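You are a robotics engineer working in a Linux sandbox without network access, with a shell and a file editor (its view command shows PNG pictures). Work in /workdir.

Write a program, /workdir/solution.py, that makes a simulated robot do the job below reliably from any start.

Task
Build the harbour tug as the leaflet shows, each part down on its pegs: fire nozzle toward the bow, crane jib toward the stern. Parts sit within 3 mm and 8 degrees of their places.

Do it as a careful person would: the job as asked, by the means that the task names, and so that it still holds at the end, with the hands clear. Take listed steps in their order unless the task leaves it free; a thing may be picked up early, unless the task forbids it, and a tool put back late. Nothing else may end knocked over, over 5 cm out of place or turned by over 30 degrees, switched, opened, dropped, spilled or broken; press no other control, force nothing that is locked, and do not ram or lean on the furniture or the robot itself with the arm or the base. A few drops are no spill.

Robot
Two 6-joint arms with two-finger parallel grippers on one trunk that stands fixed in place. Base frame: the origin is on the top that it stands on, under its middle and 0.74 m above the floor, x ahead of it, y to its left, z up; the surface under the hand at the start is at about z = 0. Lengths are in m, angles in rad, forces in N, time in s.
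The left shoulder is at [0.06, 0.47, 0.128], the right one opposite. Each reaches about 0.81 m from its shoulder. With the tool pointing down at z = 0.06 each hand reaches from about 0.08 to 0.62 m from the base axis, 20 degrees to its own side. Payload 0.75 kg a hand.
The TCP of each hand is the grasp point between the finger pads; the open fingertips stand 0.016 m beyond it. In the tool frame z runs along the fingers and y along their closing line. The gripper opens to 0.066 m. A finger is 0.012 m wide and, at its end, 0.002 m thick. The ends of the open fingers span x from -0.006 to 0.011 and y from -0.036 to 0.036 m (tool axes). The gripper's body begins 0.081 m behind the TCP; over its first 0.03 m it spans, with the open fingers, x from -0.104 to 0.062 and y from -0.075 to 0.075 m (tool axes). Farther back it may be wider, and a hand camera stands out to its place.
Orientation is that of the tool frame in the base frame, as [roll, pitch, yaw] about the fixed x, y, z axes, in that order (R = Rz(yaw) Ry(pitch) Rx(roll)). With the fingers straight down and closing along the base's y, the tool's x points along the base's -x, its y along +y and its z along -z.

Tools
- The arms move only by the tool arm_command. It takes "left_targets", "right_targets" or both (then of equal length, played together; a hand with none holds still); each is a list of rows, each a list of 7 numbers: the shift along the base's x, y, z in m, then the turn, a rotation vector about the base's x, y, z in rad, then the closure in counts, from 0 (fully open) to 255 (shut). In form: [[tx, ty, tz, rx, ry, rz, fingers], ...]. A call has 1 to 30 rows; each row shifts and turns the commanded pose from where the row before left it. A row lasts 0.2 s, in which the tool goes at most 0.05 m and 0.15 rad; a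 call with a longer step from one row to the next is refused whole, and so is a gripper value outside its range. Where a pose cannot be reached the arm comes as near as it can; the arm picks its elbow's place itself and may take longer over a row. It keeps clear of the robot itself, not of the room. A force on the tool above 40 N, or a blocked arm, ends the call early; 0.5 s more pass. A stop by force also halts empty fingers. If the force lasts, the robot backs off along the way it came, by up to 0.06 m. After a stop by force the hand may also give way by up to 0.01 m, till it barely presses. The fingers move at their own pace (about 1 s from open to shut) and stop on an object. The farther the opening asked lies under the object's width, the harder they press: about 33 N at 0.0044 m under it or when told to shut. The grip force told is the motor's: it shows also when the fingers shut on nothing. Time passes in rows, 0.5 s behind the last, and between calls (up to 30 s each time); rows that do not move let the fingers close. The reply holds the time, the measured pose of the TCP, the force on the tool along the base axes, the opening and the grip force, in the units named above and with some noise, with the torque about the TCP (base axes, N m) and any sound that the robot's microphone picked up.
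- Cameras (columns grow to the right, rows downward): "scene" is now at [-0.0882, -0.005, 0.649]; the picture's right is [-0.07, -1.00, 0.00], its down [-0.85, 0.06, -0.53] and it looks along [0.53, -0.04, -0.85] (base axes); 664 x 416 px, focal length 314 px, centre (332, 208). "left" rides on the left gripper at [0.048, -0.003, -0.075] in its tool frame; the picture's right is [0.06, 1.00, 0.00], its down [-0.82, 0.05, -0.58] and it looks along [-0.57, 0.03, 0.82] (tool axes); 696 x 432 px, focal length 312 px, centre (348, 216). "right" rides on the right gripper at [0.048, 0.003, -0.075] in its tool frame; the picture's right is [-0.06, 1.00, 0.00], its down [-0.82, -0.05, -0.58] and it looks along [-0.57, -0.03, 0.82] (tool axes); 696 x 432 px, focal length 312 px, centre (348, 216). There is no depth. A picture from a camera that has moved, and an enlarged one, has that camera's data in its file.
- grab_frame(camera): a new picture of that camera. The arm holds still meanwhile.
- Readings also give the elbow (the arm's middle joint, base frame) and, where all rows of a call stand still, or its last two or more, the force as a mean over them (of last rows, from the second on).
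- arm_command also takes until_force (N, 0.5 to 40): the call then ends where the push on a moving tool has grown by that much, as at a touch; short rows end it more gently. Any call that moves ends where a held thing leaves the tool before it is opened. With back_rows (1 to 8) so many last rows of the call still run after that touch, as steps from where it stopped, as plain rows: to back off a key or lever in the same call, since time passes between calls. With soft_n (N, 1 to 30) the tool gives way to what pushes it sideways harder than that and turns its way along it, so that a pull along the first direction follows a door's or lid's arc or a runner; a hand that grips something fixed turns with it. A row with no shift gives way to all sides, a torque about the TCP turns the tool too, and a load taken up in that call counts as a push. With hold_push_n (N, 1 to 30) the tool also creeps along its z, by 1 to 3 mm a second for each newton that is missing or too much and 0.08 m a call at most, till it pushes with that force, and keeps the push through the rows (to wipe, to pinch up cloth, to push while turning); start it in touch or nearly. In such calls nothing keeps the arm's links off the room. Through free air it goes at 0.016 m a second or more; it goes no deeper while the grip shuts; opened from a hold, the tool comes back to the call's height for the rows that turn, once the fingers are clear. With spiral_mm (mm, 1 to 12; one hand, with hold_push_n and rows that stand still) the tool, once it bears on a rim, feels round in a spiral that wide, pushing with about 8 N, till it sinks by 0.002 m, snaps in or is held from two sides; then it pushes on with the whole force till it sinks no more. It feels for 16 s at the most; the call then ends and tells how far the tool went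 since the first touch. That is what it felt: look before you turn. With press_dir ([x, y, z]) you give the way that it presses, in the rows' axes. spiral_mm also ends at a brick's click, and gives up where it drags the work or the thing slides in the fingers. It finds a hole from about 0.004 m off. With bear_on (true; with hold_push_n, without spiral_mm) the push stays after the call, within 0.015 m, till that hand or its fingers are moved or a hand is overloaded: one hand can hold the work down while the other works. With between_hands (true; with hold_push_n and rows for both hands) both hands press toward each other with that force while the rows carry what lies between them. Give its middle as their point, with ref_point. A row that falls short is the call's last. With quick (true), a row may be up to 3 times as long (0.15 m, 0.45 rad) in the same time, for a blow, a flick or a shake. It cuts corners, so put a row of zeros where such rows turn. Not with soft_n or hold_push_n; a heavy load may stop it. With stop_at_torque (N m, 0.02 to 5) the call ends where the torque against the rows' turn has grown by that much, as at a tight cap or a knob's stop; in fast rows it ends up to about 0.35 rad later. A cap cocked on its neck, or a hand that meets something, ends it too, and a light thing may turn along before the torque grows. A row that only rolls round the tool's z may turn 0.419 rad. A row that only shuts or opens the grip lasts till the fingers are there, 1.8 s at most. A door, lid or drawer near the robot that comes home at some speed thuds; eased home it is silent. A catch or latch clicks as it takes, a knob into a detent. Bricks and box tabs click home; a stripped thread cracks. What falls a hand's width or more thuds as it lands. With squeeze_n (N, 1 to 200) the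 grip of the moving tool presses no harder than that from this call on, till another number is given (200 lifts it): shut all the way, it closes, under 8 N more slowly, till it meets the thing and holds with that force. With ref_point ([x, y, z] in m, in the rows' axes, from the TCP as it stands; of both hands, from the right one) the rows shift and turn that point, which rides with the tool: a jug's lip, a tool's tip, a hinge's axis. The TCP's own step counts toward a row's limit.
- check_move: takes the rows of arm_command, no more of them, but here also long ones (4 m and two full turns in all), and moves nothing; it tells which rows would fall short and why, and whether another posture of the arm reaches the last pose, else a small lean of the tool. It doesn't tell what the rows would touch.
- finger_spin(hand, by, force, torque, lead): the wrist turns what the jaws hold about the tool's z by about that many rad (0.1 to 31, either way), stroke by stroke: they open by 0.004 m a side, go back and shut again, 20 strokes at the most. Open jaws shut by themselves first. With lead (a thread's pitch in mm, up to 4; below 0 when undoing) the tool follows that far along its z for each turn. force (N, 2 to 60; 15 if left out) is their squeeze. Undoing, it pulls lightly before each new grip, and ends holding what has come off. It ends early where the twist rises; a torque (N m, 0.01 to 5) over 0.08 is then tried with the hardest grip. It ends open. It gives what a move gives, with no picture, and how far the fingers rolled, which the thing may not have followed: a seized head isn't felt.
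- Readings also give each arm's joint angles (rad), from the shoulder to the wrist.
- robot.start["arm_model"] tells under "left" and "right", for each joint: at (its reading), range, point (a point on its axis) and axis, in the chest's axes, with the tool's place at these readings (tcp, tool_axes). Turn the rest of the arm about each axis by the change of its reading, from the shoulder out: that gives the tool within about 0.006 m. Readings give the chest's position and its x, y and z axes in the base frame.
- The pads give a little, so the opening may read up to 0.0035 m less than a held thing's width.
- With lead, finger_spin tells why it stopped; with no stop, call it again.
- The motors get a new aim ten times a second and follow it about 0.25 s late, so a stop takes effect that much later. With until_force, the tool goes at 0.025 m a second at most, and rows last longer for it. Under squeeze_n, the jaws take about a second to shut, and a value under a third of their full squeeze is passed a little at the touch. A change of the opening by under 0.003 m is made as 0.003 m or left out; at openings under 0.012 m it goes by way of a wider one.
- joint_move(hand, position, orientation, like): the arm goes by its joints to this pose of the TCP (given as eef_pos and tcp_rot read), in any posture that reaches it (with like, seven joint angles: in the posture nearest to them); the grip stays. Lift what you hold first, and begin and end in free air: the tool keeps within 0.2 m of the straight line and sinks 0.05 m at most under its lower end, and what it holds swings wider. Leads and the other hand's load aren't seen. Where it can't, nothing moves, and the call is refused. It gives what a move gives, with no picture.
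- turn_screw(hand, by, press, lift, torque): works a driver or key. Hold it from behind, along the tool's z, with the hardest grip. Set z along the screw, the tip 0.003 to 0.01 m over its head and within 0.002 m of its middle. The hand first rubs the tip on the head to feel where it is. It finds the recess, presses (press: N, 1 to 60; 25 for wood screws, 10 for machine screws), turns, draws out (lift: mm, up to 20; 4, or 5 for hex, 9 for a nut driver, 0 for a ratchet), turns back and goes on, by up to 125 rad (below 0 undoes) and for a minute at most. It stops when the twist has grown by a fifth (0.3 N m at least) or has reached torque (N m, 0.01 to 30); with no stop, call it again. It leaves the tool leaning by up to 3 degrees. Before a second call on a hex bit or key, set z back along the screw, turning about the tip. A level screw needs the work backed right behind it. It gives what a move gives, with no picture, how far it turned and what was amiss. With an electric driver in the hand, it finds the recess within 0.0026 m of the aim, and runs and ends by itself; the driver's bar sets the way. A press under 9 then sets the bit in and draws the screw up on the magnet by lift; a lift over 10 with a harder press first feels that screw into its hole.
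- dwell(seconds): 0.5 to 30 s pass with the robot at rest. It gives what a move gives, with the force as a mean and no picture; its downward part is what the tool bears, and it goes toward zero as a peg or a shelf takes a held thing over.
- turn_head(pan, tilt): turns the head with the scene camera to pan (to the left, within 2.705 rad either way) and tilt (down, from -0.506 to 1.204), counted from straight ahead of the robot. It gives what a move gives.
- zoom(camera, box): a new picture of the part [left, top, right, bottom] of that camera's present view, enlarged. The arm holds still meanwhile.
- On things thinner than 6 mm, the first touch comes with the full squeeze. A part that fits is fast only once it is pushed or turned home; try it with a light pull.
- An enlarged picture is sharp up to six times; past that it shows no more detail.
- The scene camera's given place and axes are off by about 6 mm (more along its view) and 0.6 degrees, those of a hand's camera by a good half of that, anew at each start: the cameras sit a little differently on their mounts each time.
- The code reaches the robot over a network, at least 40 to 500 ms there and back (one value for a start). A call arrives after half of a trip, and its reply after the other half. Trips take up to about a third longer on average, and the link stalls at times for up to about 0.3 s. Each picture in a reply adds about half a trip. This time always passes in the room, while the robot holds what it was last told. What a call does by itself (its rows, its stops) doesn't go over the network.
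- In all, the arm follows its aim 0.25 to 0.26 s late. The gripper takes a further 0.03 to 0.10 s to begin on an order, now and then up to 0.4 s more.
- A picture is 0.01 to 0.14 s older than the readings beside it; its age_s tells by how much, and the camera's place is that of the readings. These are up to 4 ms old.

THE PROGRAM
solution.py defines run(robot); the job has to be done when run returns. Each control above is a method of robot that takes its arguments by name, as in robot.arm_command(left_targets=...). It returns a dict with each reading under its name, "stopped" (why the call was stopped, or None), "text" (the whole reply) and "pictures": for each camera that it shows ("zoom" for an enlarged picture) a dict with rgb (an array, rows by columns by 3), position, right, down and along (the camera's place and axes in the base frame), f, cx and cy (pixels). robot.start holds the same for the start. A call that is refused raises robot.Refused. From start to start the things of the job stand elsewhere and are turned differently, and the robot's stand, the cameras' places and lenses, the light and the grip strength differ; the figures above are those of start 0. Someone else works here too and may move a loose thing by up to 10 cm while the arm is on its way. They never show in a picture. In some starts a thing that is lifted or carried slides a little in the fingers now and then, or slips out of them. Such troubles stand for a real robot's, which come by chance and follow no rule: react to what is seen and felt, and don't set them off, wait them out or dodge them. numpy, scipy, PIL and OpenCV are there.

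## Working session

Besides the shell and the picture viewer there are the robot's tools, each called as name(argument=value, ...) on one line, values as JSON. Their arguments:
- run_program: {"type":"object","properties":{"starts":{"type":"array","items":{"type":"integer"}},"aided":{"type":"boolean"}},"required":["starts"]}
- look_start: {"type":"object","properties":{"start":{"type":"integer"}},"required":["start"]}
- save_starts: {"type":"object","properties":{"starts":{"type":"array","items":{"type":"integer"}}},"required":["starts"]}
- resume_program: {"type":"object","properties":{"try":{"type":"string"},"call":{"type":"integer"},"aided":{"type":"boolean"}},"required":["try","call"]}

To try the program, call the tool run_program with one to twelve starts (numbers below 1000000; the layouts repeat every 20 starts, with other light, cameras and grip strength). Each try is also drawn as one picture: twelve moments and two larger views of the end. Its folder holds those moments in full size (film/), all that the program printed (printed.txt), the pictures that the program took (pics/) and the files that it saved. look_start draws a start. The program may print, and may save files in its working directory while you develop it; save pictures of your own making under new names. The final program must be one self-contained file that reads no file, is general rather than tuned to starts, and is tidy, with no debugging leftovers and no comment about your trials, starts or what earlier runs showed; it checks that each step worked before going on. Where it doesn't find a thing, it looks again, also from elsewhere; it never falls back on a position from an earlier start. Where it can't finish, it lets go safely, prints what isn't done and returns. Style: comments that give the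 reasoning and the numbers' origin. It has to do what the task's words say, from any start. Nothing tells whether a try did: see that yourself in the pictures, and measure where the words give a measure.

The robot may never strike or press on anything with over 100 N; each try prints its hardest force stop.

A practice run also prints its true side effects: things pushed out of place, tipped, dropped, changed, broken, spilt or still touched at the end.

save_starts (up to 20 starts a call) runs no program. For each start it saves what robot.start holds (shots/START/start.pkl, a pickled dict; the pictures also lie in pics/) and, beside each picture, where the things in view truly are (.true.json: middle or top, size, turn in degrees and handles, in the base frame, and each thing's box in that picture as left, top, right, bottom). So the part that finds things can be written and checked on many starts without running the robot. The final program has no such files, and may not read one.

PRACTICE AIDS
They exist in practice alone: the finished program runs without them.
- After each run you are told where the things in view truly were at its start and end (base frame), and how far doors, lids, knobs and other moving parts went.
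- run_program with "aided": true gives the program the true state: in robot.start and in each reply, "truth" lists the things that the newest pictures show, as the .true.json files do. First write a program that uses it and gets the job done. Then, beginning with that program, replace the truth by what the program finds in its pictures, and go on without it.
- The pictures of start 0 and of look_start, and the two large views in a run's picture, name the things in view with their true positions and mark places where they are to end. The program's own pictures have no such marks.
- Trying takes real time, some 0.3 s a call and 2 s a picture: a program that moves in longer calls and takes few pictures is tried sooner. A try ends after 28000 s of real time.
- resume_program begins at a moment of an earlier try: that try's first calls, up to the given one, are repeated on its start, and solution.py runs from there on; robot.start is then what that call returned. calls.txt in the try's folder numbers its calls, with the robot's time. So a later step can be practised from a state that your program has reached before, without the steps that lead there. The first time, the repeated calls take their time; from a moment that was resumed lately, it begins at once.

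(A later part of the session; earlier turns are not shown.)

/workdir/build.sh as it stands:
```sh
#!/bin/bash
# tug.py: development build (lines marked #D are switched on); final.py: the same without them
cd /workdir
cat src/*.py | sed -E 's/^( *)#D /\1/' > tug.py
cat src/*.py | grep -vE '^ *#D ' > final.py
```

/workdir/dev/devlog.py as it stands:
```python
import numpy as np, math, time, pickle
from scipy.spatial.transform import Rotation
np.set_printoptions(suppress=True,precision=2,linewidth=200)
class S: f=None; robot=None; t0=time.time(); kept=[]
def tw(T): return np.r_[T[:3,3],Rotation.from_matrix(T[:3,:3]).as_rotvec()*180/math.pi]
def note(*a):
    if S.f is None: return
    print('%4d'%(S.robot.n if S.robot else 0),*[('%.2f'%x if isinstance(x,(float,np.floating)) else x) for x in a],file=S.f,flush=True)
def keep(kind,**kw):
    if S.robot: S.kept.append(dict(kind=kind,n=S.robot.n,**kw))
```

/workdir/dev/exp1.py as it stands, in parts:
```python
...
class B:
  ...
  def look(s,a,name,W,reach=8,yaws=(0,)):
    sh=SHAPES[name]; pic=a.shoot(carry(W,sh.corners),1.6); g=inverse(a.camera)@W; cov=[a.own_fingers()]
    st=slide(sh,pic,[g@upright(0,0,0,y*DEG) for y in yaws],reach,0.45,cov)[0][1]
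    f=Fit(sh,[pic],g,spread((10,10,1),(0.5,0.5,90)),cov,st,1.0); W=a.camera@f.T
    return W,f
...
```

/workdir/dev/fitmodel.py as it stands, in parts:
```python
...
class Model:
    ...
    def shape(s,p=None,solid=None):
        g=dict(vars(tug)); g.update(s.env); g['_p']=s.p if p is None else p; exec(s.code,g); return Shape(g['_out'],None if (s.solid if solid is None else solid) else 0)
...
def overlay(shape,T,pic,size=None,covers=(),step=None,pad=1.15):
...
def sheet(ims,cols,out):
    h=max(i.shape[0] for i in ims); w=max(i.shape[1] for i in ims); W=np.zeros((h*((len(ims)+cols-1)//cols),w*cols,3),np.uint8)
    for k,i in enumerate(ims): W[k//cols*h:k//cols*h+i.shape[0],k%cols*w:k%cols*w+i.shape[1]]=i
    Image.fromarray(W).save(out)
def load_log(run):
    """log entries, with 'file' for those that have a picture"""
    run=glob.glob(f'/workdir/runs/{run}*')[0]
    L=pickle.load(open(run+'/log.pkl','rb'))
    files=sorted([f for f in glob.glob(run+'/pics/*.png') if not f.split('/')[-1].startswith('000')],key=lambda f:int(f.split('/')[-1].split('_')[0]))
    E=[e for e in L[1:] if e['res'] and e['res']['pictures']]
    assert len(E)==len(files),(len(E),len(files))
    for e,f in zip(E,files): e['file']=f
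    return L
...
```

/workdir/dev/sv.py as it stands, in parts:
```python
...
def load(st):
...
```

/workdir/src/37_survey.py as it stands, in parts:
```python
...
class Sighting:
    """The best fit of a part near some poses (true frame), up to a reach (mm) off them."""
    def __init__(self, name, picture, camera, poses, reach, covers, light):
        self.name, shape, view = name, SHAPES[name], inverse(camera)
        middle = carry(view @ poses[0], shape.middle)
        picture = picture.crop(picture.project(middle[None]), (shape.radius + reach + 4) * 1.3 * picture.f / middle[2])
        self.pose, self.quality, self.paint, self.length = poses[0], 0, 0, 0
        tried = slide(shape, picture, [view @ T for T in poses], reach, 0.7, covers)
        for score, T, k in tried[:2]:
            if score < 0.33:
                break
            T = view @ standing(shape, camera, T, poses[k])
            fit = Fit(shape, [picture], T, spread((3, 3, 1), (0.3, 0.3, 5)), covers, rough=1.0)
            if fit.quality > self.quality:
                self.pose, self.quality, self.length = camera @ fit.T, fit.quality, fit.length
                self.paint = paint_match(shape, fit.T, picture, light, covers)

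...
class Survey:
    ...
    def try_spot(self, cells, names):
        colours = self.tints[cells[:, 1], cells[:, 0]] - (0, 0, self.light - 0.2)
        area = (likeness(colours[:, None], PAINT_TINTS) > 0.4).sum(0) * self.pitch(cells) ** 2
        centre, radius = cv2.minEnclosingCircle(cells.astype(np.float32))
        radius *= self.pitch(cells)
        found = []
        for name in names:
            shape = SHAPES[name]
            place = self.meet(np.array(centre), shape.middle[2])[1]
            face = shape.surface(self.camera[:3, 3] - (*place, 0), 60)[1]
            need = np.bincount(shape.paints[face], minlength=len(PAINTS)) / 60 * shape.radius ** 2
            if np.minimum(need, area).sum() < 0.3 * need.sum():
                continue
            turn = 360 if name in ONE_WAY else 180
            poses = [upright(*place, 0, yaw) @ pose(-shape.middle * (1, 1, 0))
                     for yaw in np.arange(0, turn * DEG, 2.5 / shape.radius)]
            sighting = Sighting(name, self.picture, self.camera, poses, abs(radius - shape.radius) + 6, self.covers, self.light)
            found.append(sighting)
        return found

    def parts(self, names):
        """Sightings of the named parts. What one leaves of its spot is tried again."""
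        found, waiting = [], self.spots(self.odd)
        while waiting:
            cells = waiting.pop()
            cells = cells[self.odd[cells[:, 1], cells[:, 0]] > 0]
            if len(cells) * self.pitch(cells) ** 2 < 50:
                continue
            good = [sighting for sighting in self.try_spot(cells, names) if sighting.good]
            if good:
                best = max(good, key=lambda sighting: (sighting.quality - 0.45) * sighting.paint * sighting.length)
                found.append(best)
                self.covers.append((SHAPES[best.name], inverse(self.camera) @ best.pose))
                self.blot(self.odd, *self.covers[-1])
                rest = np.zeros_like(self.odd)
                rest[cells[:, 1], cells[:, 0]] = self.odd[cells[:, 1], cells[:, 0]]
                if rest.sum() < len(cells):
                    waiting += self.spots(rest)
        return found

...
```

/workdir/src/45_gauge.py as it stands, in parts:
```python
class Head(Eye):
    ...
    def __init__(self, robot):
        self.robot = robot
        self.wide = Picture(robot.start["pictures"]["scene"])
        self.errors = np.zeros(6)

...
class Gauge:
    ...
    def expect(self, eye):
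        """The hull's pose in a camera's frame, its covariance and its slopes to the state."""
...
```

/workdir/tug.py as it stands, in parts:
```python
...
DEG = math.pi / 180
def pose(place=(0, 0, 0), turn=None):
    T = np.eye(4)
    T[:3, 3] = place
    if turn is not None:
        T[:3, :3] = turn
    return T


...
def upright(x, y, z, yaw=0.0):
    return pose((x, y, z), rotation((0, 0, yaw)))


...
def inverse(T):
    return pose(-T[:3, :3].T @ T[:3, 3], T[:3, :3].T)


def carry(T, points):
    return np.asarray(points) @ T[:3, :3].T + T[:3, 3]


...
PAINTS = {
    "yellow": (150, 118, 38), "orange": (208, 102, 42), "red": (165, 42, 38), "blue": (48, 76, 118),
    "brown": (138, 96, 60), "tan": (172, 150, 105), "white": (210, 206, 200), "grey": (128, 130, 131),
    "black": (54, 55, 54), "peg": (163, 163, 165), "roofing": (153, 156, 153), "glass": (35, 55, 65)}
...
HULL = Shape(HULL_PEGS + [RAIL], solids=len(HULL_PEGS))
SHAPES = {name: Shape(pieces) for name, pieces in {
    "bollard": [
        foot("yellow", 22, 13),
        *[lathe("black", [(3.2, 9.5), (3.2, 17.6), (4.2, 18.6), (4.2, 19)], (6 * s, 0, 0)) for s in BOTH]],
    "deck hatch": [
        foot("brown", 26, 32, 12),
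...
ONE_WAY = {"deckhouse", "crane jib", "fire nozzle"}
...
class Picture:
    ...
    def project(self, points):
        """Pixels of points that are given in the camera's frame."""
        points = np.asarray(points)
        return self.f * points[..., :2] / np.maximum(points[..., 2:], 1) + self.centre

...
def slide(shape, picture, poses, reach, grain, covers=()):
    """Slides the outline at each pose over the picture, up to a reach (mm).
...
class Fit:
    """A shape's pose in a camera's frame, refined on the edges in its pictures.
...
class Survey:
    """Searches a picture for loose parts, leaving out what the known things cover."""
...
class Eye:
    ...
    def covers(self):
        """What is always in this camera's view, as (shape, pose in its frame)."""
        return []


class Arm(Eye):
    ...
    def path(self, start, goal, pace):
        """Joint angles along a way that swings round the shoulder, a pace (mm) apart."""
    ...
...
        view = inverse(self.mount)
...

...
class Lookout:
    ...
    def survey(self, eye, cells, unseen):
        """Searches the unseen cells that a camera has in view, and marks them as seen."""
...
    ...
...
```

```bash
        things = self.room.fixtures() + [thing for arm in self.room.arms if arm is not eye for thing in arm.body()]
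        picture = eye.mosaic(points, eye.TIMES)
        survey = Survey(picture, eye.camera, self.covers(eye, things))
        wanted = collections.Counter(step.name for step in LEAFLET if step not in self.room.built)
        found = [Part(sighting.name, sighting.pose) for sighting in survey.parts(wanted)]
        #D note('survey', eye.name, int(shown.sum()), [(p.name, p.pose[:2, 3].round()) for p in found])
        # A part that shows in a new place is most likely one that no longer shows in its old one.
        known = sorted(self.room.loose, key=lambda part: self.in_view(eye, eye.camera, part.pose[None, :3, 3])[0])
        self.room.loose = []
        for part in found + known:
            if wanted[part.name] and all(np.linalg.norm((part.pose - other.pose)[:3, 3]) > 12 for other in self.room.loose):
                wanted[part.name] -= 1
                self.room.loose.append(part)
        # Where something shows that wasn't made out, a closer look is worth more.
        unseen[shown] *= np.where(survey.unexplained(cells[shown]), 3 if eye is self.head else 0.2, 0)

    def search(self, near=None):
        """Looks for the missing parts: with the head, then with the hands where it can't see."""
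        room = self.room
        cells = grid(*(range(low + 20, high, 20) for low, high in zip(*TABLE)), 10)
        cells = cells[cells[:, 1] > room.wall]
        # Someone may have moved a part by 100 mm; a dropped one may roll on.
        for radius in (math.inf,) if near is None else (150, math.inf):
            unseen = 1.0 * (np.linalg.norm((cells - (0 if near is None else near))[:, :2], axis=1) < radius)
            for arm in room.arms:
                room.park(arm)
            for pan in self.PANS:
                if self.missing():
                    self.head.turn(pan)
                    self.survey(self.head, cells, unseen)
            views = self.vantages(cells) if self.missing() else []
            for _ in range(12):
                if not self.missing():
                    return
                arm, T, shown = view = max(views, key=lambda view: unseen @ view[2])
                #D note('next view', arm.name, tw(T), float(unseen @ shown), self.missing())
                if unseen @ shown < 1:
                    break
                views = [other for other in views if other is not view]
                if room.go(arm, T, FULL_GAP):
                    self.survey(arm, cells, unseen)

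    def vantages(self, cells):
        """Poses from which a hand may search, as (arm, pose, the cells that it would see)."""
        views = []
        for arm, heading, reach, roll in itertools.product(self.room.arms, range(-125, 126, 25), (200, 340, 480), (0, 1.4, -1.4, 2.8)):
            T = upright(*arm.shoulder[:2], 0, heading * DEG) @ upright(reach, 0, 210, roll) @ DOWN
            if arm.reaches(T) and self.room.clearance(arm, T, FULL_GAP) > 22:
                views.append((arm, T, self.in_view(arm, T @ arm.mount, cells)))
        return views

    def loose_part(self, arm, part):
        """Measures a part from close by, and its neighbours. Says whether it is there."""
        wide = arm.shoot()
        zoom = arm.zoom(carry(part.pose, SHAPES[part.name].corners[:, None] + grid((-12, 12), (-12, 12), 0)).reshape(-1, 3), 1)
        for thing in [other for other in self.room.loose if np.linalg.norm((other.pose - part.pose)[:3, 3]) < 130]:
            guess = inverse(arm.camera) @ thing.pose
            fit = locate(SHAPES[thing.name], zoom if thing is part else wide,
                         [guess @ upright(0, 0, 0, yaw * DEG) for yaw in (0, -3, 3, -6, 6)],
                         spread((8, 8, 2.5), (0.8, 0.8, 10)), 12, self.covers(arm, self.room.things(thing)))
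            #D note('   part' if thing is part else '    other', thing.name, 'q', fit.quality, tw(inverse(guess) @ fit.T), 'z', (arm.camera @ fit.T)[2, 3])
            if fit.quality > self.SURE:
                thing.pose = arm.camera @ fit.T
            elif thing is part:
                return False
        return True

    def load(self, arm, picture=None):
        """Measures how a part sits in the fingers, where it may have slid or swung."""
        shape, held = SHAPES[arm.load.name], arm.load.pose
        if picture is None:
            arm.shoot()
            picture = arm.zoom(carry(arm.tool @ held, shape.corners), 1.5)
        view, pads = inverse(arm.mount), pose((TIP_X, 0, TIP_REACH - 4))
        into_part = adjoint(inverse(held) @ pads)
        # It is looked for where it was, and only then all about.
        for reach, swings, doubt in ((1, [0], spread((0.7, 0.4, 0.7), (0.8, 1.5, 1))),
                                     (12, [0, -6, 6, -12, 12, -20, 20, -30, 30], spread((5, 0.5, 5), (1.5, 15, 2)))):
            poses = [view @ pads @ twist((0, 0, 0, 0, swing * DEG, 0)) @ inverse(pads) @ held for swing in swings]
            fit = locate(shape, picture, poses, into_part @ doubt @ into_part.T, reach, arm.covers(loaded=False))
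            #D note('   load q', fit.quality, tw(inverse(pads) @ arm.mount @ fit.T @ inverse(held) @ pads))
            if fit.quality > max(self.SURE, arm.load_quality - 0.1 * reach):
                arm.load.pose, arm.load_quality = arm.mount @ fit.T, fit.quality
                return
        raise Mishap(f"the {arm.load.name} is not to be seen in the fingers")

    def built_part(self, eye, picture, name, T, doubt, things=()):
        """The fit of a part of the tug that is expected at a pose (true frame)."""
        others = [thing for thing in self.room.fixtures()[2:] if np.linalg.norm((thing[1] - T)[:3, 3]) > 4]
        return Fit(SHAPES[name], [picture], inverse(eye.camera) @ T, doubt, self.covers(eye, others))

E
cat > src/70_build.py <<'E'

# --------------------------------------------------------------------------
# Building.
# --------------------------------------------------------------------------

class Builder:
    TRIES = 10    # at a step, before it is given up

    def __init__(self, robot):
        self.arms = [Arm(robot, side) for side in ("left", "right")]
        head = Head(robot)
        self.gauge = Gauge(*self.arms, head)
        self.room = Room(self.gauge, self.arms)
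        self.planner, self.look = Planner(self.room), Lookout(self.room, head)
        self.lost_near = None

    def prepare(self):
        """Finds the hull, gauges both arms on it and finds everything else."""
        for arm in self.arms:
            arm.anchor()
        self.look.find_hull()
        for arm in self.arms:
            self.look.calibrate(arm)
        self.look.find_hull()
        self.look.find_furniture()
        self.look.search()
        #D keep('room', hull=self.gauge.hull, cards=self.room.cards, wall=self.room.wall, loose=[(p.name, p.pose) for p in self.room.loose], state=self.gauge.state.copy())
        #D note('missing', self.look.missing())

    def advance(self, step):
        """Brings a step's part onto its pegs, or to a place from where that can be done."""
        if not any(part.name == step.name for part in self.room.loose):
            self.look.search(self.lost_near)
        parts = [part for part in self.room.loose if part.name == step.name]
        if not parts:
            raise Mishap(f"the {step.name} is nowhere to be seen")
        finishes = self.planner.finishes(step)
        direct = self.planner.picks(parts, finishes)
        # Setting a part down on the way costs about 4.
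        anyhow = [pick._replace(cost=pick.cost + 4 + min((cost for cost, *_ in finishes), default=math.inf)) for pick in self.planner.picks(
            parts, [(hold.cost, arm, hold) for arm in self.arms for hold in holds(step.name)])]
        for pick in sorted(direct + anyhow, key=lambda pick: pick.cost):
            arm, hold = pick.arm, pick.hold
            T = pick.part.pose @ pick.turn @ hold.tool
            if self.room.go(arm, T @ LOOK, min(FULL_GAP, hold.width + TO_TAKE), [T]):
                break
        else:
            raise Mishap(f"no hand can take the {step.name}")
        #D note('PICK', step.name, arm.name, 'cost', pick.cost, 'width', hold.width, 'lean', tilt_of(hold.tool @ DOWN) / DEG, 'at', tw(pick.part.pose), 'q', arm.joints_for(T))
        try:
            self.take(pick)
            if any(pick is other for other in direct):
                self.build_in(arm, step, hold)
            else:
                self.set_down(arm, hold, finishes)
        except Mishap:
            self.planner.blame(pick)
            raise

    def descend(self, arm, T, within):
        """Comes down onto a pose until the hand is within so many mm of it, sideways.

        Friction makes small corrections a matter of luck, but a whole
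        descent misses by much the same again.
        """
        aim = T
        for _ in range(4):
            arm.move(aim, pace=10)
            miss = (arm.tool - T)[:3, 3]
            #D note('   descend miss', miss, tw(inverse(T) @ arm.tool)[3:])
            if np.linalg.norm(miss[:2]) < within:
                return
            aim = pose(-0.7 * miss) @ aim
            arm.move(raised(aim, 18), pace=10)
        raise Mishap(f"the {arm.name} hand doesn't get to its place")

    def take(self, pick):
        """Grips a part that the hand is looking at, and lifts it."""
        arm, part, hold = pick.arm, pick.part, pick.hold
        shape = SHAPES[part.name]
        part.pose = part.pose @ pick.turn
        self.lost_near = part.pose[:3, 3]
        if not self.look.loose_part(arm, part):
            self.room.loose.remove(part)
            raise Mishap(f"the {part.name} is no longer there")
        T = part.pose @ hold.tool
        if self.room.clearance(arm, T, arm.gap, but=part) < -0.5:
            raise Mishap(f"there is no room to grip the {part.name}")
        arm.move(T @ pose((0, 0, -30)), pace=15)
        self.descend(arm, raised(T, 1), 1.8)
        arm.grip(0)
        #D note('   grip gap', arm.gap, 'of', hold.width, tw(inverse(T) @ arm.tool))
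        # The pads give by up to 3.5 mm.
        if not -4.5 < arm.gap - hold.width < 1:
            raise Mishap(f"the fingers haven't got the {part.name} by its sides")
        # The fingers centre and square the part; along them it stays where it stood.
        held = inverse(hold.tool)
        held[[0, 2], 3] = (inverse(arm.tool) @ part.pose)[[0, 2], 3]
        self.room.loose.remove(part)
        arm.load, arm.load_quality = Part(part.name, held), 0.6
        arm.move(raised(T, 25), pace=8)
        self.look.load(arm)

    def set_down(self, arm, hold, finishes):
        """Stands the held part on the table, where a hand can take it to build it in."""
        name = arm.load.name
        for place in itertools.islice(self.planner.stopovers(arm, name, hold, finishes), 20):
            T = place @ inverse(arm.load.pose)
            if self.room.go(arm, raised(T, 40), then=[T]):
                break
        else:
            raise Mishap(f"there is no free place for the {name}")
        #D note('SET DOWN', name, tw(place))
        self.look.load(arm)
        T = place @ inverse(arm.load.pose)
        arm.move(raised(T, 8), pace=10)
        # The table's height is known to 3 mm, and the arm is soft.
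        arm.move(raised(T, -3), pace=2.5, touch=True)
        place = arm.tool @ arm.load.pose
        #D note('   down at', tw(place))
        self.room.loose.append(Part(name, upright(*place[:2, 3], 0, yaw_of(place))))
        self.let_go(arm, hold.width + TO_TAKE)
        arm.move(arm.tool @ LOOK, pace=15)

    def let_go(self, arm, gap):
        """Eases the push, opens the fingers and draws them clear of the surface."""
        T = arm.tool
        arm.move(raised(T, 0.5), touch=True)
        arm.grip(min(gap, FULL_GAP))
        arm.load = None
        arm.move(raised(T, 12), pace=6)

    def build_in(self, arm, step, hold):
        """Carries the held part over its pegs, sets it on them and checks it there."""
        room = self.room
        for _ in range(4):
            for _, turn in self.planner.seatings(arm, step, inverse(arm.load.pose), hold.width):
                T = self.gauge.hull @ room.seat(step) @ turn @ inverse(arm.load.pose)
                if room.go(arm, arm.eased(raised(T, HOVER + 22), 0), then=[raised(T, HOVER), T]):
                    break
            else:
                raise Mishap(f"the {step.name} can't be set in as it is held")
            arm.move(raised(T, HOVER), pace=10)
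            seat = self.aim(arm, step) @ turn
            #D note('   aim moved', tw(inverse(T) @ seat @ inverse(arm.load.pose)), 'q', arm.joints_for(T))
            if self.push_home(arm, seat):
                break
        else:
            raise Mishap(f"the {step.name} doesn't go onto its pegs")
        self.let_go(arm, hold.width + TO_LEAVE)
        arm.move(arm.eased(raised(arm.tool, HOVER), 0), pace=10)
        self.check(arm, step)

    def aim(self, arm, step):
        """Measures the held part and its seat in the same picture. Gives the seat (true frame)."""
        shape, seat = SHAPES[step.name], self.gauge.hull @ self.room.seat(step)
        wide = arm.shoot()
        zoom = arm.zoom(np.vstack([carry(arm.tool @ arm.load.pose, shape.corners), carry(seat, grid((-30, 30), (-30, 30), 0))]), 1.1)
        self.look.load(arm, zoom)
        self.gauge.loosen(0.5, 0.2)
        hull = self.look.tug(arm, [wide, zoom])
        if step.support != "hull":
            # The support has 0.3 mm of play on its own pegs.
            support = hull @ self.room.built[STEP_OF[step.support]]
            fit = self.look.built_part(arm, zoom, step.support, support, spread(0.3, 0.5))
            #D note('   support q', fit.quality, fit.length, tw(inverse(support) @ arm.camera @ fit.T))
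            if fit.quality > self.look.SURE:
                return arm.camera @ fit.T @ pose(step.place)
        return hull @ self.room.seat(step)

    def push_home(self, arm, seat):
        """Lowers the held part onto its pegs. Where it misses them, it is lifted off again."""
        T = seat @ inverse(arm.load.pose)
        # The pegs' bevels guide a part that is up to 1.6 mm off.
        self.descend(arm, raised(T, PEG_HEIGHT + 6), 0.9)
        # The arm gives by about 1 mm a newton, and a part needs up to 10 N.
        for depth in (2, 7, 12):
            arm.move(raised(T, -depth), pace=2.5, touch=True)
            off = untwist(inverse(seat) @ arm.tool @ arm.load.pose)
            #D note('   pushed', depth, tw(inverse(seat) @ arm.tool @ arm.load.pose))
            if not 0.8 < off[2] < PEG_HEIGHT - 1.8:
                break
        if off[2] < 2:
            self.look.load(arm)
            off = untwist(inverse(seat) @ arm.tool @ arm.load.pose)
            #D note('   seen', tw(inverse(seat) @ arm.tool @ arm.load.pose))
            if off[2] < 2:
                return True
        arm.move(raised(T, HOVER), pace=6)
        return False

    def check(self, arm, step):
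        """Looks at a part that has been let go, and notes it as built if it sits in its place."""
        shape, seat = SHAPES[step.name], self.room.seat(step)
        wide = arm.shoot()
        zoom = arm.zoom(carry(self.gauge.hull @ seat, shape.corners), 1.8)
        self.gauge.loosen(0.5, 0.2)
        hull = self.look.tug(arm, [wide, zoom], [(shape, self.gauge.hull @ seat)])
        fit = self.look.built_part(arm, zoom, step.name, hull @ seat, spread((0.7, 0.7, 2), (1.5, 1.5, 3)))
        off = untwist(inverse(hull @ seat) @ arm.camera @ fit.T)
        #D note('CHECK', step.name, 'q', fit.quality, tw(inverse(hull @ seat) @ arm.camera @ fit.T))
        if fit.quality < self.look.SURE or np.linalg.norm(off[:3]) > 2 or np.linalg.norm(off[3:]) > 6 * DEG:
            self.lost_near = (hull @ seat)[:3, 3]
            raise Mishap(f"the {step.name} doesn't sit in its place")
        self.room.built[step] = seat @ upright(*off[:2].clip(-0.3, 0.3), 0, 0 if step.name == "capstan" else off[5])

    def recover(self):
        """Frees both hands after a mishap."""
        for arm in self.arms:
            if arm.load and arm.gap < 5:
                self.lost_near, arm.load = arm.tool[:3, 3], None
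            if arm.parked_at(arm.tool) and not arm.adrift:
                continue
            if not arm.load:
                arm.grip(min(FULL_GAP, arm.gap + TO_TAKE))
            arm.move(arm.eased(raised(arm.tool, 35), 0), pace=8)
            if arm.adrift:
                arm.anchor()
            if arm.load:
                name = arm.load.name
                step = next(step for step in LEAFLET if step.name == name and step not in self.room.built)
                self.set_down(arm, Hold(inverse(arm.load.pose), arm.gap + 1, 0), self.planner.finishes(step))

    def persist(self, action, done):
        """Repeats an action till it has done its work, tidying up after each mishap."""
        upset = False
        for _ in range(self.TRIES):
            try:
                if upset:
                    self.recover()
                upset = False
                action()
            except Mishap as mishap:
                #D note('MISHAP', mishap)
                print(f"Trying again: {mishap}.")
                upset = True
            if done():
                return True
        return False

    def build(self):
        self.prepare()
        for step in LEAFLET:
            if not self.persist(lambda: self.advance(step), lambda: step in self.room.built):
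                break
        for arm in self.arms:
            self.room.park(arm)


def run(robot):
    builder = Builder(robot)
    builder.build()
    left = [step.name for step in LEAFLET if step not in builder.room.built]
    print("Not built in: " + ", ".join(left) + "." if left else "The tug is built.")
E
python3 - <<'E'
p='/workdir/src/00_head.py'; s=open(p).read(); s=s.replace("import copy\n","import contextlib\nimport copy\n"); open(p,'w').write(s)
p='/workdir/src/40_arm.py'; s=open(p).read()
s=s.replace('''    LEAST = np.array''','''    # Pictures to search are enlarged so many times, and reach so far.
    TIMES, RANGE = 2, 480

    LEAST = np.array''')
s=s.replace('''    name = "scene"
''','''    name = "scene"
    TIMES, RANGE = 4, 1200
''')
s=s.replace("        self.mount = self.lens\n","        self.mount, self.knows_mount = self.lens, False\n")
s=s.replace("        self.load = None\n","        self.load, self.load_quality = None, 0\n")
s=s.replace('''    def anchor(self, aim):
        """Sets the commanded pose outright, where it isn't known."""
''','''    def anchor(self):
        """Sets the commanded pose outright, a little above the hand, where it isn't known."""
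        aim = self.eased(raised(self.forward(self.joints), 10), 0)
''')
s=s.replace('''    def covers(self):
        view = inverse(self.mount)
        return [(Shape(finger_pieces(self.gap, FINGER)), view)]
''','''    def covers(self, loaded=True):
        view = inverse(self.mount)
        load = [(SHAPES[self.load.name], view @ self.load.pose)] if self.load and loaded else []
        return [(Shape(finger_pieces(self.gap, FINGER)), view)] + load
''')
open(p,'w').write(s)
p='/workdir/src/37_survey.py'; s=open(p).read()
s=s.replace('''    def __init__(self, picture, camera, known):
        self.picture, self.camera = picture, camera
        self.covers = [(shape, inverse(camera) @ T) for shape, T in known]
''','''    def __init__(self, picture, camera, covers):
        self.picture, self.camera, self.covers = picture, camera, list(covers)
''')
s=s.rstrip('\n')+'''

    def unexplained(self, points):
        """Which points (true frame) have something odd about them that wasn't made out."""
        share = cv2.blur(self.odd.astype(np.float32), (17, 17))
        pixels = self.picture.project(carry(inverse(self.camera), points)) / 2
        return cv2.remap(share, pixels[None].astype(np.float32), None, cv2.INTER_LINEAR)[0] > 0.12

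'''
open(p,'w').write(s)
E
cat > dev/drive.py <<'E'
"""development entry: logs every call and note"""
import sys,time,traceback,pickle; sys.path[:0]=['/workdir','/workdir/dev']
import devlog
from base import Rec
import importlib.util, shutil, os
def load():
    shutil.copy('/workdir/tug.py','tug_used.txt')
    import tug; return tug
def run(robot0,what=None):
    tug=load(); robot=Rec(robot0); devlog.S.robot=robot; devlog.S.f=open('notes.txt','w'); devlog.S.kept=[]; t=time.time()
    try: (what or tug.run)(robot)
    except Exception: devlog.note(traceback.format_exc()); print(traceback.format_exc()[-600:])
    finally: robot.save(); pickle.dump(devlog.S.kept,open('kept.pkl','wb')); devlog.note('real',time.time()-t,'cpu',time.process_time()); print('calls',robot.n,'real %.0f'%(time.time()-t))
E
cat > solution.py <<'E'
import sys; sys.path[:0]=['/workdir','/workdir/dev']
from drive import run
E
./build.sh; cd /workdir && python3 -c "
import sys; sys.path[:0]=['dev']
import tug,time
t=time.time(); print(len(tug.hand_cloud(30)),time.time()-t)
print({n:len(s.cloud) for n,s in tug.SHAPES.items()})"; python3 -m pyflakes final.py 2>&1 | head
```

```text
4257 0.013041257858276367
{'bollard': 354, 'deck hatch': 504, 'towing post': 740, 'towing winch': 1343, 'capstan': 206, 'anchor windlass': 685, 'crane post': 570, 'lifeboat': 719, 'life raft': 568, 'deckhouse': 6532, 'crane jib': 485, 'wheelhouse': 2759, 'fire nozzle': 331, 'smoke stack': 572, 'roof': 1281, 'mast': 734, 'radar': 431}
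python3.13: No module named pyflakes
```

```bash
cd /workdir && sed -i 's|S=Survey(M,cam,\[(HULL_BODY,d\[.hull.\]),(ROBOT_BODY,np.eye(4))\]+\[(CARD,T) for T in d\[.cards.\]\])|S=Survey(M,cam,[(s,inverse(cam)@T) for s,T in [(HULL_BODY,d["hull"]),(ROBOT_BODY,np.eye(4))]+[(CARD,T) for T in d["cards"]]])|' dev/sv3.py && cat > /tmp/t.py <<'E'
import sys; sys.path[:0]=['/workdir','/workdir/dev']
from sv import *
D=pickle.load(open('dev/survey.pkl','rb')); ims=[]
for st in D:
    d=D[st]; M,cam=d['views'][0]; M.rgb=M.rgb.astype(np.float32)
    S=Survey(M,cam,[(s,inverse(cam)@T) for s,T in [(HULL_BODY,d["hull"]),(ROBOT_BODY,np.eye(4))]+[(CARD,T) for T in d["cards"]]])
    W=[W for n,W in d['truth'] if n=='deckhouse']
    if not W: continue
    u,v=(M.project(carry(inverse(cam),W[0][:3,3]))/2).astype(int)
    im=cv2.resize(M.rgb,S.odd.shape[::-1]); raw=im.copy(); im[S.open==0]*=0.6; im[S.odd>0]=(255,0,255)
    for x in (raw,im): ims.append(cv2.resize(np.pad(x,((100,100),(100,100),(0,0)))[v+30:v+170,u+10:u+190].astype(np.uint8),None,fx=2,fy=2))
sheet(ims,4,'/tmp/a.png')
E
python3 /tmp/t.py
```

```text
(no output)
```

View /tmp/a.png

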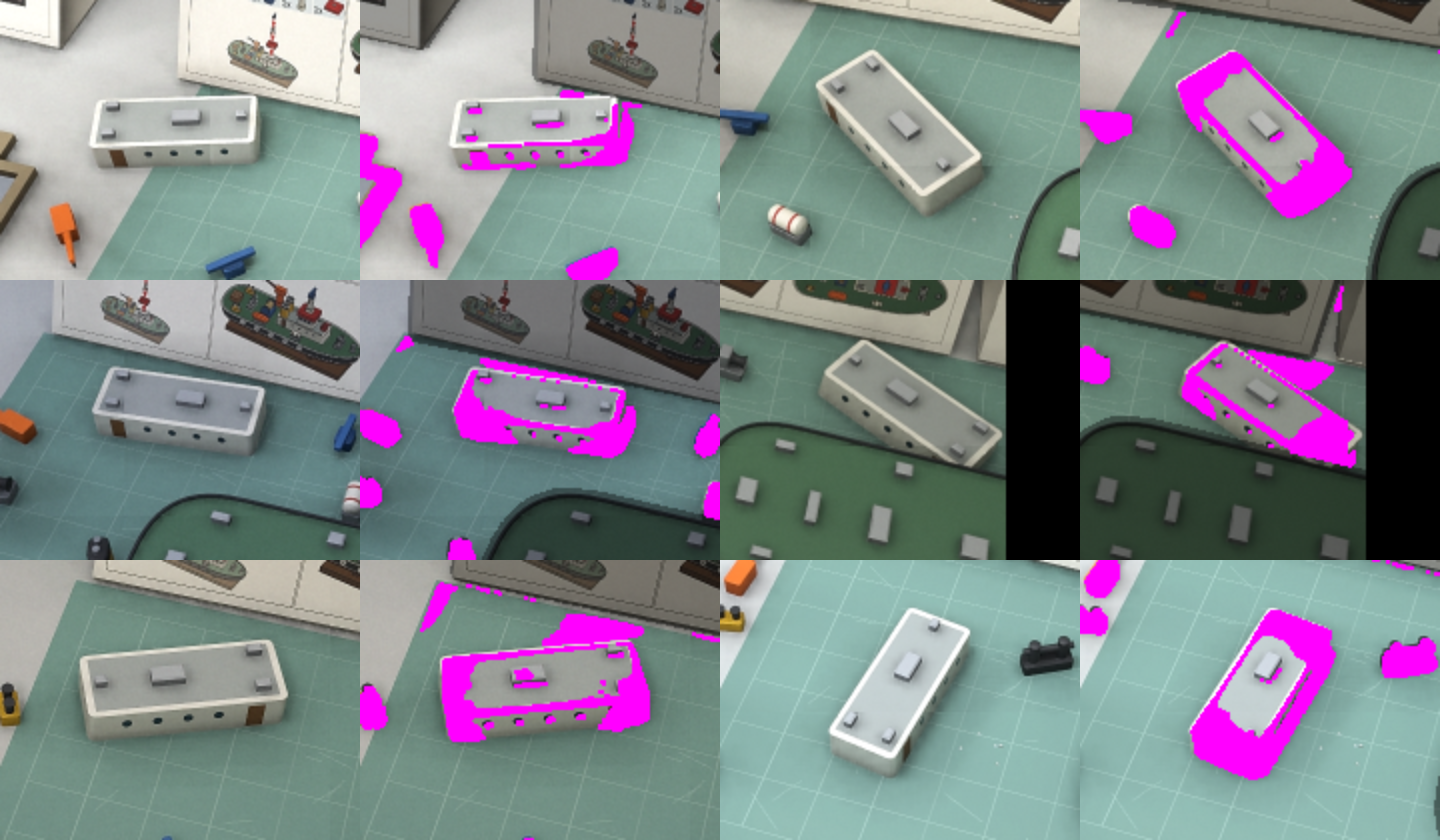

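```bash
cd /workdir && python3 - <<'E'
p='/workdir/src/37_survey.py'; s=open(p).read()
s=s.replace("reach, 0.7, covers)\n        for score","reach, max(0.7, shape.radius / 55), covers)\n        for score")
a=s.index("            need = np.bincount"); b=s.index("    def parts(self")
s=s[:a]+'''            # Of a large pale part, only some of the rim may stand out.
            need = np.bincount(shape.paints[face], minlength=len(PAINTS)) / 60 * min(shape.radius, 28) ** 2
            if np.minimum(need, area).sum() < 0.3 * need.sum():
                continue
            sighting = self.sight(name, place, abs(radius - shape.radius) + 6)
            if sighting.quality > 0.45:
                # A long part also fits fairly well beside its place.
                again = self.sight(name, carry(sighting.pose, shape.middle)[:2], 0.7 * shape.radius)
                found.append(max(sighting, again, key=lambda either: either.quality))
        return found

    def sight(self, name, place, reach):
        shape = SHAPES[name]
        poses = [upright(*place, 0, yaw) @ pose(-shape.middle * (1, 1, 0))
                 for yaw in np.arange(0, math.pi * (2 if name in ONE_WAY else 1), 2.5 / shape.radius)]
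        return Sighting(name, self.picture, self.camera, poses, reach, self.covers, self.light)

'''+s[b:]
open(p,'w').write(s)
E
./build.sh; (python3 dev/sv3.py 20 25 28 > /tmp/o1 2>&1 &  python3 dev/sv3.py 33 36 38 > /tmp/o2 2>&1; wait); cat /tmp/o1 /tmp/o2
```

```text
20 time 30.2 min q 0.68 p 0.58
20 time 29.2 min q 0.70 p 0.60
  missing {} extra {}
25 time 54.3 min q 0.64 p 0.64
25 time 37.4 min q 0.62 p 0.59
  missing {} extra {}
28 time 43.5 min q 0.68 p 0.46
28 time 35.2 min q 0.67 p 0.54
  missing {} extra {}
33 time 39.9 min q 0.64 p 0.60
33 time 41.3 min q 0.62 p 0.61
  missing {} extra {}
36 time 47.1 min q 0.68 p 0.71
36 time 37.9 min q 0.70 p 0.49
  missing {} extra {}
38 time 29.5 min q 0.68 p 0.49
38 time 37.7 min q 0.69 p 0.47
  missing {} extra {}
```

run_program(starts=[20])

```text
start 20: the program ran to its end; ended at 157 s after 82 calls; force stops 0; side effects: none; picture: runs/015_start20/film.png
truly, at the start (base frame, m): tug hull middle [0.201, -0.052, 0.037], turned -103.0 degrees; deckhouse middle [0.417, 0.39, 0.017], turned -70.0 degrees; towing winch middle [0.273, -0.347, 0.015], turned 118.0 degrees; towing post middle [0.199, 0.285, 0.014], turned -139.0 degrees; deck hatch middle [0.373, -0.239, 0.006], turned 98.0 degrees; anchor windlass middle [0.227, 0.231, 0.012], turned -41.0 degrees; capstan middle [0.358, -0.392, 0.011], turned -45.0 degrees; bollard middle [0.22, 0.411, 0.01], turned -146.0 degrees; bollard middle [0.423, -0.163, 0.01], turned 164.0 degrees; life raft middle [0.105, -0.34, 0.011], turned -79.0 degrees; life raft middle [0.398, 0.215, 0.011], turned 126.0 degrees; lifeboat middle [0.303, -0.417, 0.012], turned 125.0 degrees; crane post middle [0.047, 0.095, 0.022], turned 138.0 degrees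; crane jib middle [0.295, 0.425, 0.012], turned 39.0 degrees; smoke stack middle [0.28, 0.185, 0.02], turned 48.0 degrees; smoke stack middle [0.349, -0.311, 0.02], turned -131.0 degrees
truly, at the end (base frame, m): tug hull middle [0.201, -0.052, 0.037], turned -103.0 degrees; deckhouse middle [0.417, 0.39, 0.017], turned -70.0 degrees; towing winch middle [0.273, -0.347, 0.015], turned 118.0 degrees; towing post middle [0.199, 0.285, 0.014], turned -139.0 degrees; deck hatch middle [0.373, -0.239, 0.006], turned 98.0 degrees; anchor windlass middle [0.227, 0.231, 0.012], turned -41.0 degrees; capstan middle [0.358, -0.392, 0.011], turned -45.0 degrees; bollard middle [0.22, 0.411, 0.01], turned -146.0 degrees; bollard middle [0.423, -0.163, 0.01], turned 164.0 degrees; life raft middle [0.105, -0.34, 0.011], turned -79.0 degrees; life raft middle [0.398, 0.215, 0.011], turned 126.0 degrees; lifeboat middle [0.303, -0.417, 0.012], turned 125.0 degrees; crane post middle [0.047, 0.095, 0.022], turned 138.0 degrees; crane jib middle [0.295, 0.425, 0.012], turned 39.0 degrees; smoke stack middle [0.28, 0.185, 0.02], turned 48.0 degrees; smoke stack middle [0.349, -0.311, 0.02], turned -131.0 degrees
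~~^^
  File "/workdir/tug.py", line 1628, in search
    self.survey(self.head, cells, unseen)
    ~~~~~~~~~~~^^^^^^^^^^^^^^^^^^^^^^^^^^
  File "/workdir/tug.py", line 1595, in survey
    shown = self.in_view(eye, eye.camera, cells) & (unseen > 0)
            ~~~~~~~~~~~~^^^^^^^^^^^^^^^^^^^^^^^^
  File "/workdir/tug.py", line 1588, in in_view
    shown = eye.wide.inside(eye.wide.project(seen), 25) & (np.linalg.norm(seen, axis=1) < eye.RANGE)
                                                                                          ^^^^^^^^^
AttributeError: 'Head' object has no attribute 'RANGE'

calls 82 real 145
```

```bash
cd /workdir && cat runs/015_start20/notes.txt | head -70; grep -n 'name = "scene"' -B4 -A3 src/*.py
```

```text
   2    route left berth 20 lift 0 pull 0 height 330.00
   6    route right berth 20 lift 0 pull 0 height 330.00
  11 scan hull 0.63 [ 200.  -60.   66.   -0.   -0. -104.]
  12    tug scene q 0.75 reach 46.03 maha 0.49 [-5.12  2.58  0.4   0.25  0.17  1.11]
  13    route left berth 20 lift 0 pull 0 height 332.20
  19    tug left q 0.49 reach 74.74 maha 6.20 [ 4.67 -5.22  4.83 -2.25  0.26  1.9 ]
  19    route left berth 20 lift 0 pull 0 height 209.06
  23    tug left q 0.76 reach 10.75 maha 71.60 [-12.91  -0.53   3.44   0.27  -1.45  -0.29]
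  23    tug left q 0.76 reach 30.26 maha 9.67 [-12.91  -0.53   3.42   0.23  -1.44  -0.3 ]
  23    route left berth 20 lift 0 pull 0 height 201.95
  29    tug left q 0.71 reach 4.74 maha 26.15 [ 1.64  3.01  2.09  0.74 -0.2   0.36]
  29    route left berth 20 lift 0 pull 0 height 198.23
  34    tug left q 0.74 reach 2.97 maha 53.51 [ 1.09 -1.16 -0.26 -0.97 -0.63 -0.31]
  34    tug left q 0.74 reach 28.44 maha 48.56 [ 1.1  -1.18 -0.3  -0.98 -0.61 -0.32]
  34    route left berth 20 lift 0 pull 0 height 147.85
  39    tug left q 0.75 reach 3.74 maha 56.93 [-0.14 -0.63  1.04  0.7  -0.44  0.42]
  39    tug left q 0.75 reach 28.53 maha 44.48 [-0.15 -0.64  1.03  0.73 -0.44  0.42]
  39 calibrated left 5 70 [-0.91  0.72 -0.15  2.35 -0.88  1.21] [-0.74  1.3  -0.73] [ 0.35 -0.6   0.04] [ 1.18 -3.65  3.52 -0.31 -0.06  0.21]
  40    route left berth 20 lift 0 pull 0 height 330.00
  44    route right berth 20 lift 0 pull 0 height 334.60
  50    tug right q 0.78 reach 68.21 maha 0.72 [-7.87 -2.71 -1.34  0.3   1.24 -0.64]
  50    route right berth 20 lift 0 pull 0 height 217.54
  54    tug right q 0.78 reach 8.33 maha 1.33 [ 0.55  1.39  0.02 -0.02  0.04 -0.15]
  54    route right berth 20 lift 0 pull 0 height 138.50
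  59    tug right q 0.77 reach 2.62 maha 10.92 [-0.11 -0.15  0.17  0.45  0.15 -0.02]
  59    route right berth 20 lift 0 pull 0 height 138.50
  64    tug right q 0.78 reach 2.96 maha 3.20 [ 0.08 -0.35 -0.48 -0.14  0.11 -0.06]
  64    route right berth 20 lift 0 pull 0 height 138.81
  69    tug right q 0.78 reach 2.31 maha 5.59 [ 0.05  0.08 -0.24  0.23  0.06  0.04]
  69 calibrated right 5 55 [-0.33 -0.19 -0.2   0.28  1.75 -0.86] [-0.43 -0.61  1.04] [ 0.12  0.03 -0.01] [ 0.26 -4.26 -1.19  0.36  0.12 -0.45]
  69    route right berth 20 lift 0 pull 0 height 330.00
  75 scan hull 0.65 [ 200.  -70.   66.   -0.   -0. -104.]
  76    tug scene q 0.75 reach 29.19 maha 0.20 [-1.91 -1.86 -0.    0.    0.01  0.89]
  80 cards [(np.float32(0.82), array([ 500., -295.])), (np.float32(0.78), array([496., 195.])), (np.float32(0.59), array([496., 735.])), (np.float32(0.92), array([484., 200.])), (np.float32(0.82), array([ 488., -295.]))] wall -649.00 1.00
  82 Traceback (most recent call last):
  File "/workdir/dev/drive.py", line 11, in run
    try: (what or tug.run)(robot)
         ~~~~~~~~~~~~~~~~~^^^^^^^
  File "/workdir/tug.py", line 1941, in run
    builder.build()
    ~~~~~~~~~~~~~^^
  File "/workdir/tug.py", line 1931, in build
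    self.prepare()
    ~~~~~~~~~~~~^^
  File "/workdir/tug.py", line 1715, in prepare
    self.look.search()
    ~~~~~~~~~~~~~~~~^^
  File "/workdir/tug.py", line 1628, in search
    self.survey(self.head, cells, unseen)
    ~~~~~~~~~~~^^^^^^^^^^^^^^^^^^^^^^^^^^
  File "/workdir/tug.py", line 1595, in survey
    shown = self.in_view(eye, eye.camera, cells) & (unseen > 0)
            ~~~~~~~~~~~~^^^^^^^^^^^^^^^^^^^^^^^^
  File "/workdir/tug.py", line 1588, in in_view
    shown = eye.wide.inside(eye.wide.project(seen), 25) & (np.linalg.norm(seen, axis=1) < eye.RANGE)
                                                                                          ^^^^^^^^^
AttributeError: 'Head' object has no attribute 'RANGE'

  82 real 144.89 cpu 8.96
src/45_gauge.py-2-
src/45_gauge.py-3-class Head(Eye):
src/45_gauge.py-4-    """The scene camera."""
src/45_gauge.py-5-
src/45_gauge.py:6:    name = "scene"
src/45_gauge.py-7-
src/45_gauge.py-8-    def __init__(self, robot):
src/45_gauge.py-9-        self.robot = robot
```

```bash
cd /workdir && sed -i 's/^    name = "scene"$/    name = "scene"\n    TIMES, RANGE = 4, 1200/' src/45_gauge.py && ./build.sh && cat > dev/replay.py <<'E'
"""a robot that gives back what a run's log holds"""
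import sys; sys.path[:0]=['/workdir','/workdir/dev']
from fitmodel import *
import devlog
class End(Exception): pass
class Replay:
    class Refused(Exception): pass
    def __init__(s,run,upto=10**9,notes=True):
        s.L=load_log(run); s.n=0; s.upto=upto; d=glob.glob(f'/workdir/runs/{run}*')[0]; s.dir=d
        s.start=dict(s.L[0]['res']); s.start['pictures']={c:s.pic(f'{d}/pics/000_{c}.png',p) for c,p in s.start['pictures'].items()}
        devlog.S.robot=s; devlog.S.f=sys.stdout if notes else None
    def pic(s,f,p): return dict(p,rgb=np.array(Image.open(f).convert('RGB')))
    def __getattr__(s,name):
        def g(**kw):
            if s.n+1>=len(s.L) or s.n>=s.upto: raise End(s.n)
            s.n+=1; e=s.L[s.n]
            if e['name']!=name: raise End(f'call {s.n}: {name} instead of {e["name"]}')
            if e['res'] is None: raise s.Refused(e['err'])
            r=dict(e['res']); r['pictures']={c:s.pic(e['file'],p) for c,p in r['pictures'].items()}; return r
        return g
def replay(run,upto,notes=False):
    r=Replay(run,upto,notes); b=Builder(r)
    try: b.build()
    except End as e: print('ended',e)
    return b
E
cat > /tmp/t.py <<'E'
from replay import *
class Got(Exception): pass
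def grab(self,eye,pics,things=(),old=Lookout.tug):
    if eye.name=='left': raise Got(self,eye,pics)
    return old(self,eye,pics,things)
Lookout.tug=grab
try: replay('015',30)
except Got as g: look,eye,pics=g.args
guess,doubt,_=look.gauge.expect(eye); cov=eye.covers(); ims=[overlay(HULL,guess,pics[0],step=1)]
T=slide(HULL,pics[0],[guess@upright(0,0,0,y*DEG) for y in range(-12,13)],60,1.0,cov)
for s,st,k in T[:5]:
    f=Fit(HULL,pics,guess,doubt,cov,st,rough=3.0); g=Fit(HULL,pics,guess,doubt,cov,st,rough=6.0); print(s,k,devlog.tw(inverse(guess)@st),f.quality,devlog.tw(inverse(guess)@f.T),g.quality,devlog.tw(inverse(guess)@g.T))
    if len(ims)<4: ims+=[overlay(HULL,st,pics[0],step=1),overlay(HULL,f.T,pics[0],step=1),overlay(HULL,g.T,pics[0],step=1)]
sheet(ims,2,'/tmp/a.png')
E
PYTHONPATH=dev python3 /tmp/t.py
```

```text
Traceback (most recent call last):
  File "/tmp/t.py", line 1, in <module>
    from replay import *
  File "/workdir/dev/replay.py", line 3, in <module>
    from fitmodel import *
  File "/workdir/dev/fitmodel.py", line 3, in <module>
    from tug import *
  File "/workdir/tug.py", line 11, in <module>
    import cv2
ModuleNotFoundError: No module named 'cv2'
```

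View /tmp/a.png

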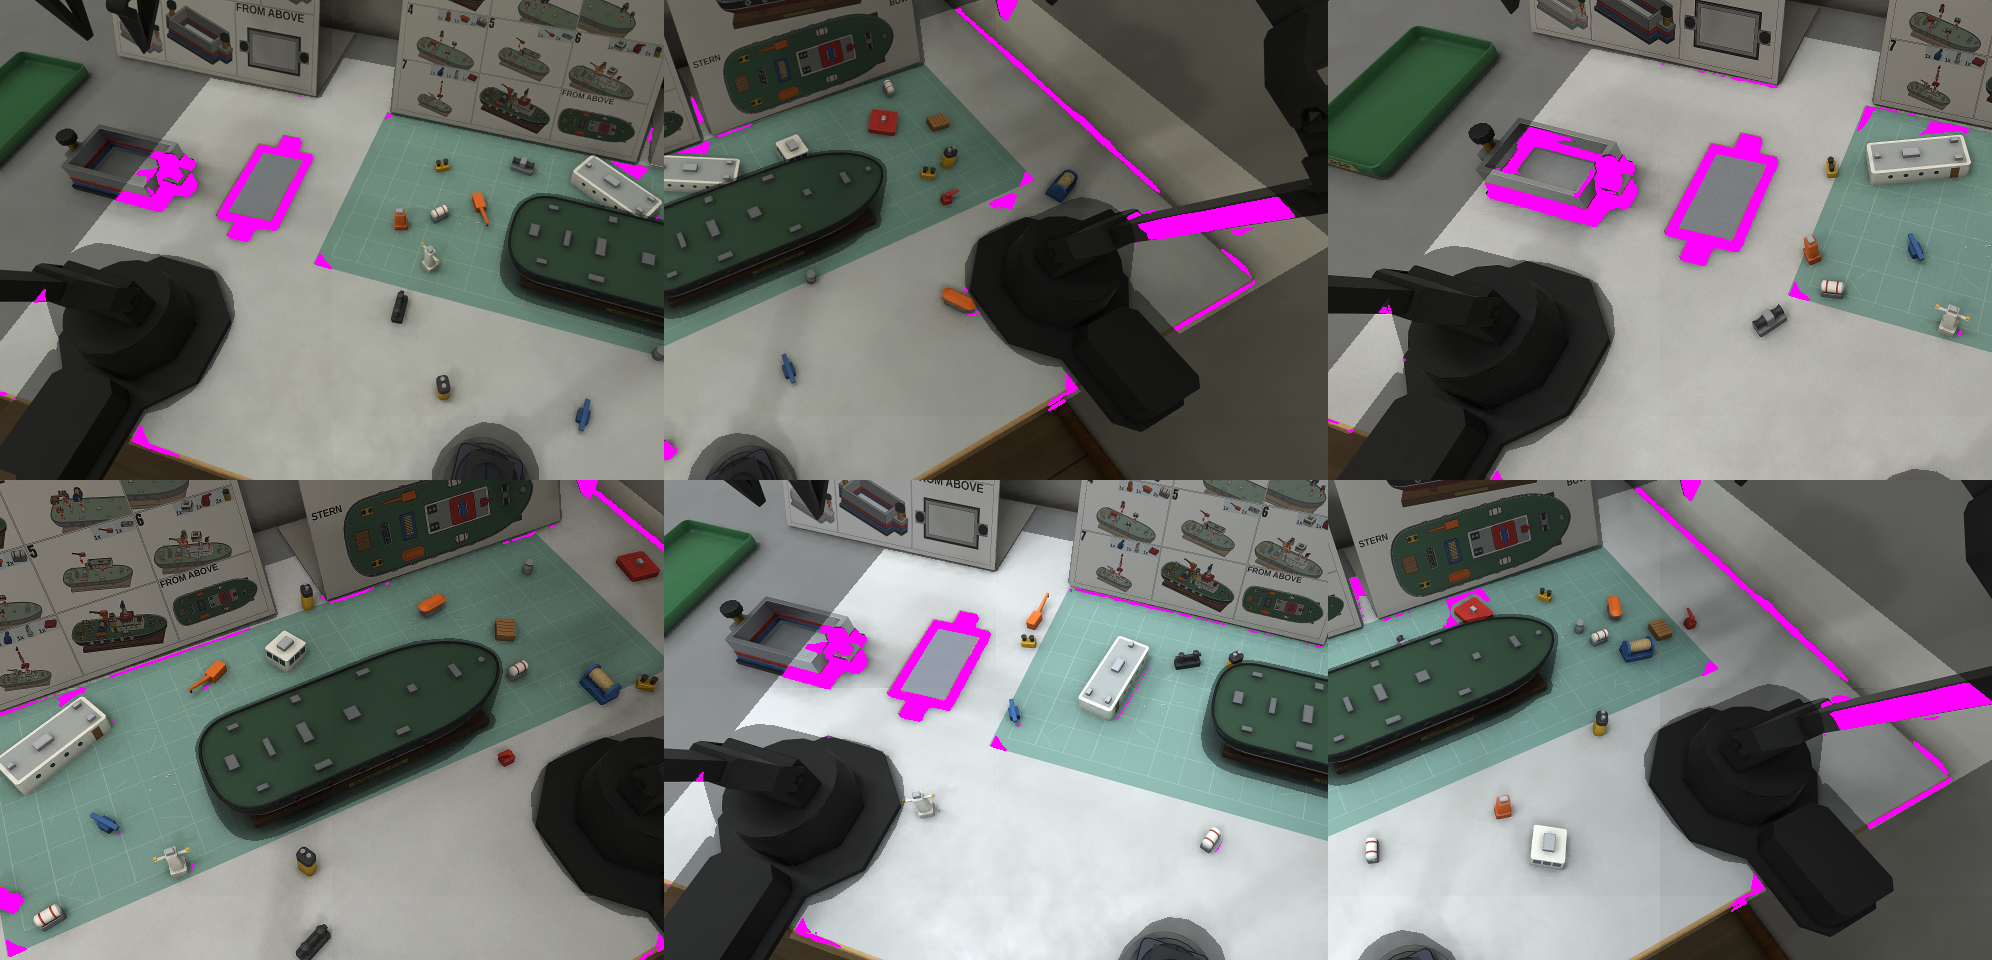

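```bash
cd /workdir && cat > py <<'E'
#!/bin/bash
PYTHONPATH=$PYTHONPATH:/workdir:/workdir/dev OMP_NUM_THREADS=1 OPENBLAS_NUM_THREADS=1 exec python3 "$@"
E
chmod +x py; ./py /tmp/t.py
```

```text
0.5014706254005432 14 [ 6.51 -5.7   2.82 -1.08 -1.61  1.14] 0.4854921454137347 [ 4.65 -5.25  4.87 -2.22  0.27  1.91] 0.7251252230614652 [-4.72 -5.51  4.99 -1.76 -1.71  1.42]
0.4807882010936737 15 [ 7.3  -5.18  3.31 -0.98 -1.82  2.16] 0.48513369307716414 [ 4.66 -5.24  4.88 -2.23  0.27  1.91] 0.7249859883736766 [-4.72 -5.51  4.99 -1.76 -1.71  1.42]
0.4325215816497803 13 [ 4.2  -3.5   1.79 -0.66 -1.04  0.47] 0.6501569723994853 [-3.85 -5.5   4.77 -1.61 -1.54  1.45] 0.7250184733245852 [-4.71 -5.51  4.99 -1.76 -1.71  1.42]
0.4297727644443512 16 [ 1.8  -5.07  0.37 -1.03 -0.37  3.38] 0.7247473987741165 [-4.71 -5.51  4.98 -1.76 -1.71  1.42] 0.7249013641416637 [-4.71 -5.51  4.99 -1.76 -1.71  1.42]
0.39998170733451843 17 [-0.03 -3.78 -0.44 -0.78  0.09  4.59] 0.7248988870709197 [-4.72 -5.51  4.99 -1.76 -1.71  1.42] 0.7247111783573392 [-4.71 -5.51  4.99 -1.76 -1.71  1.42]
```

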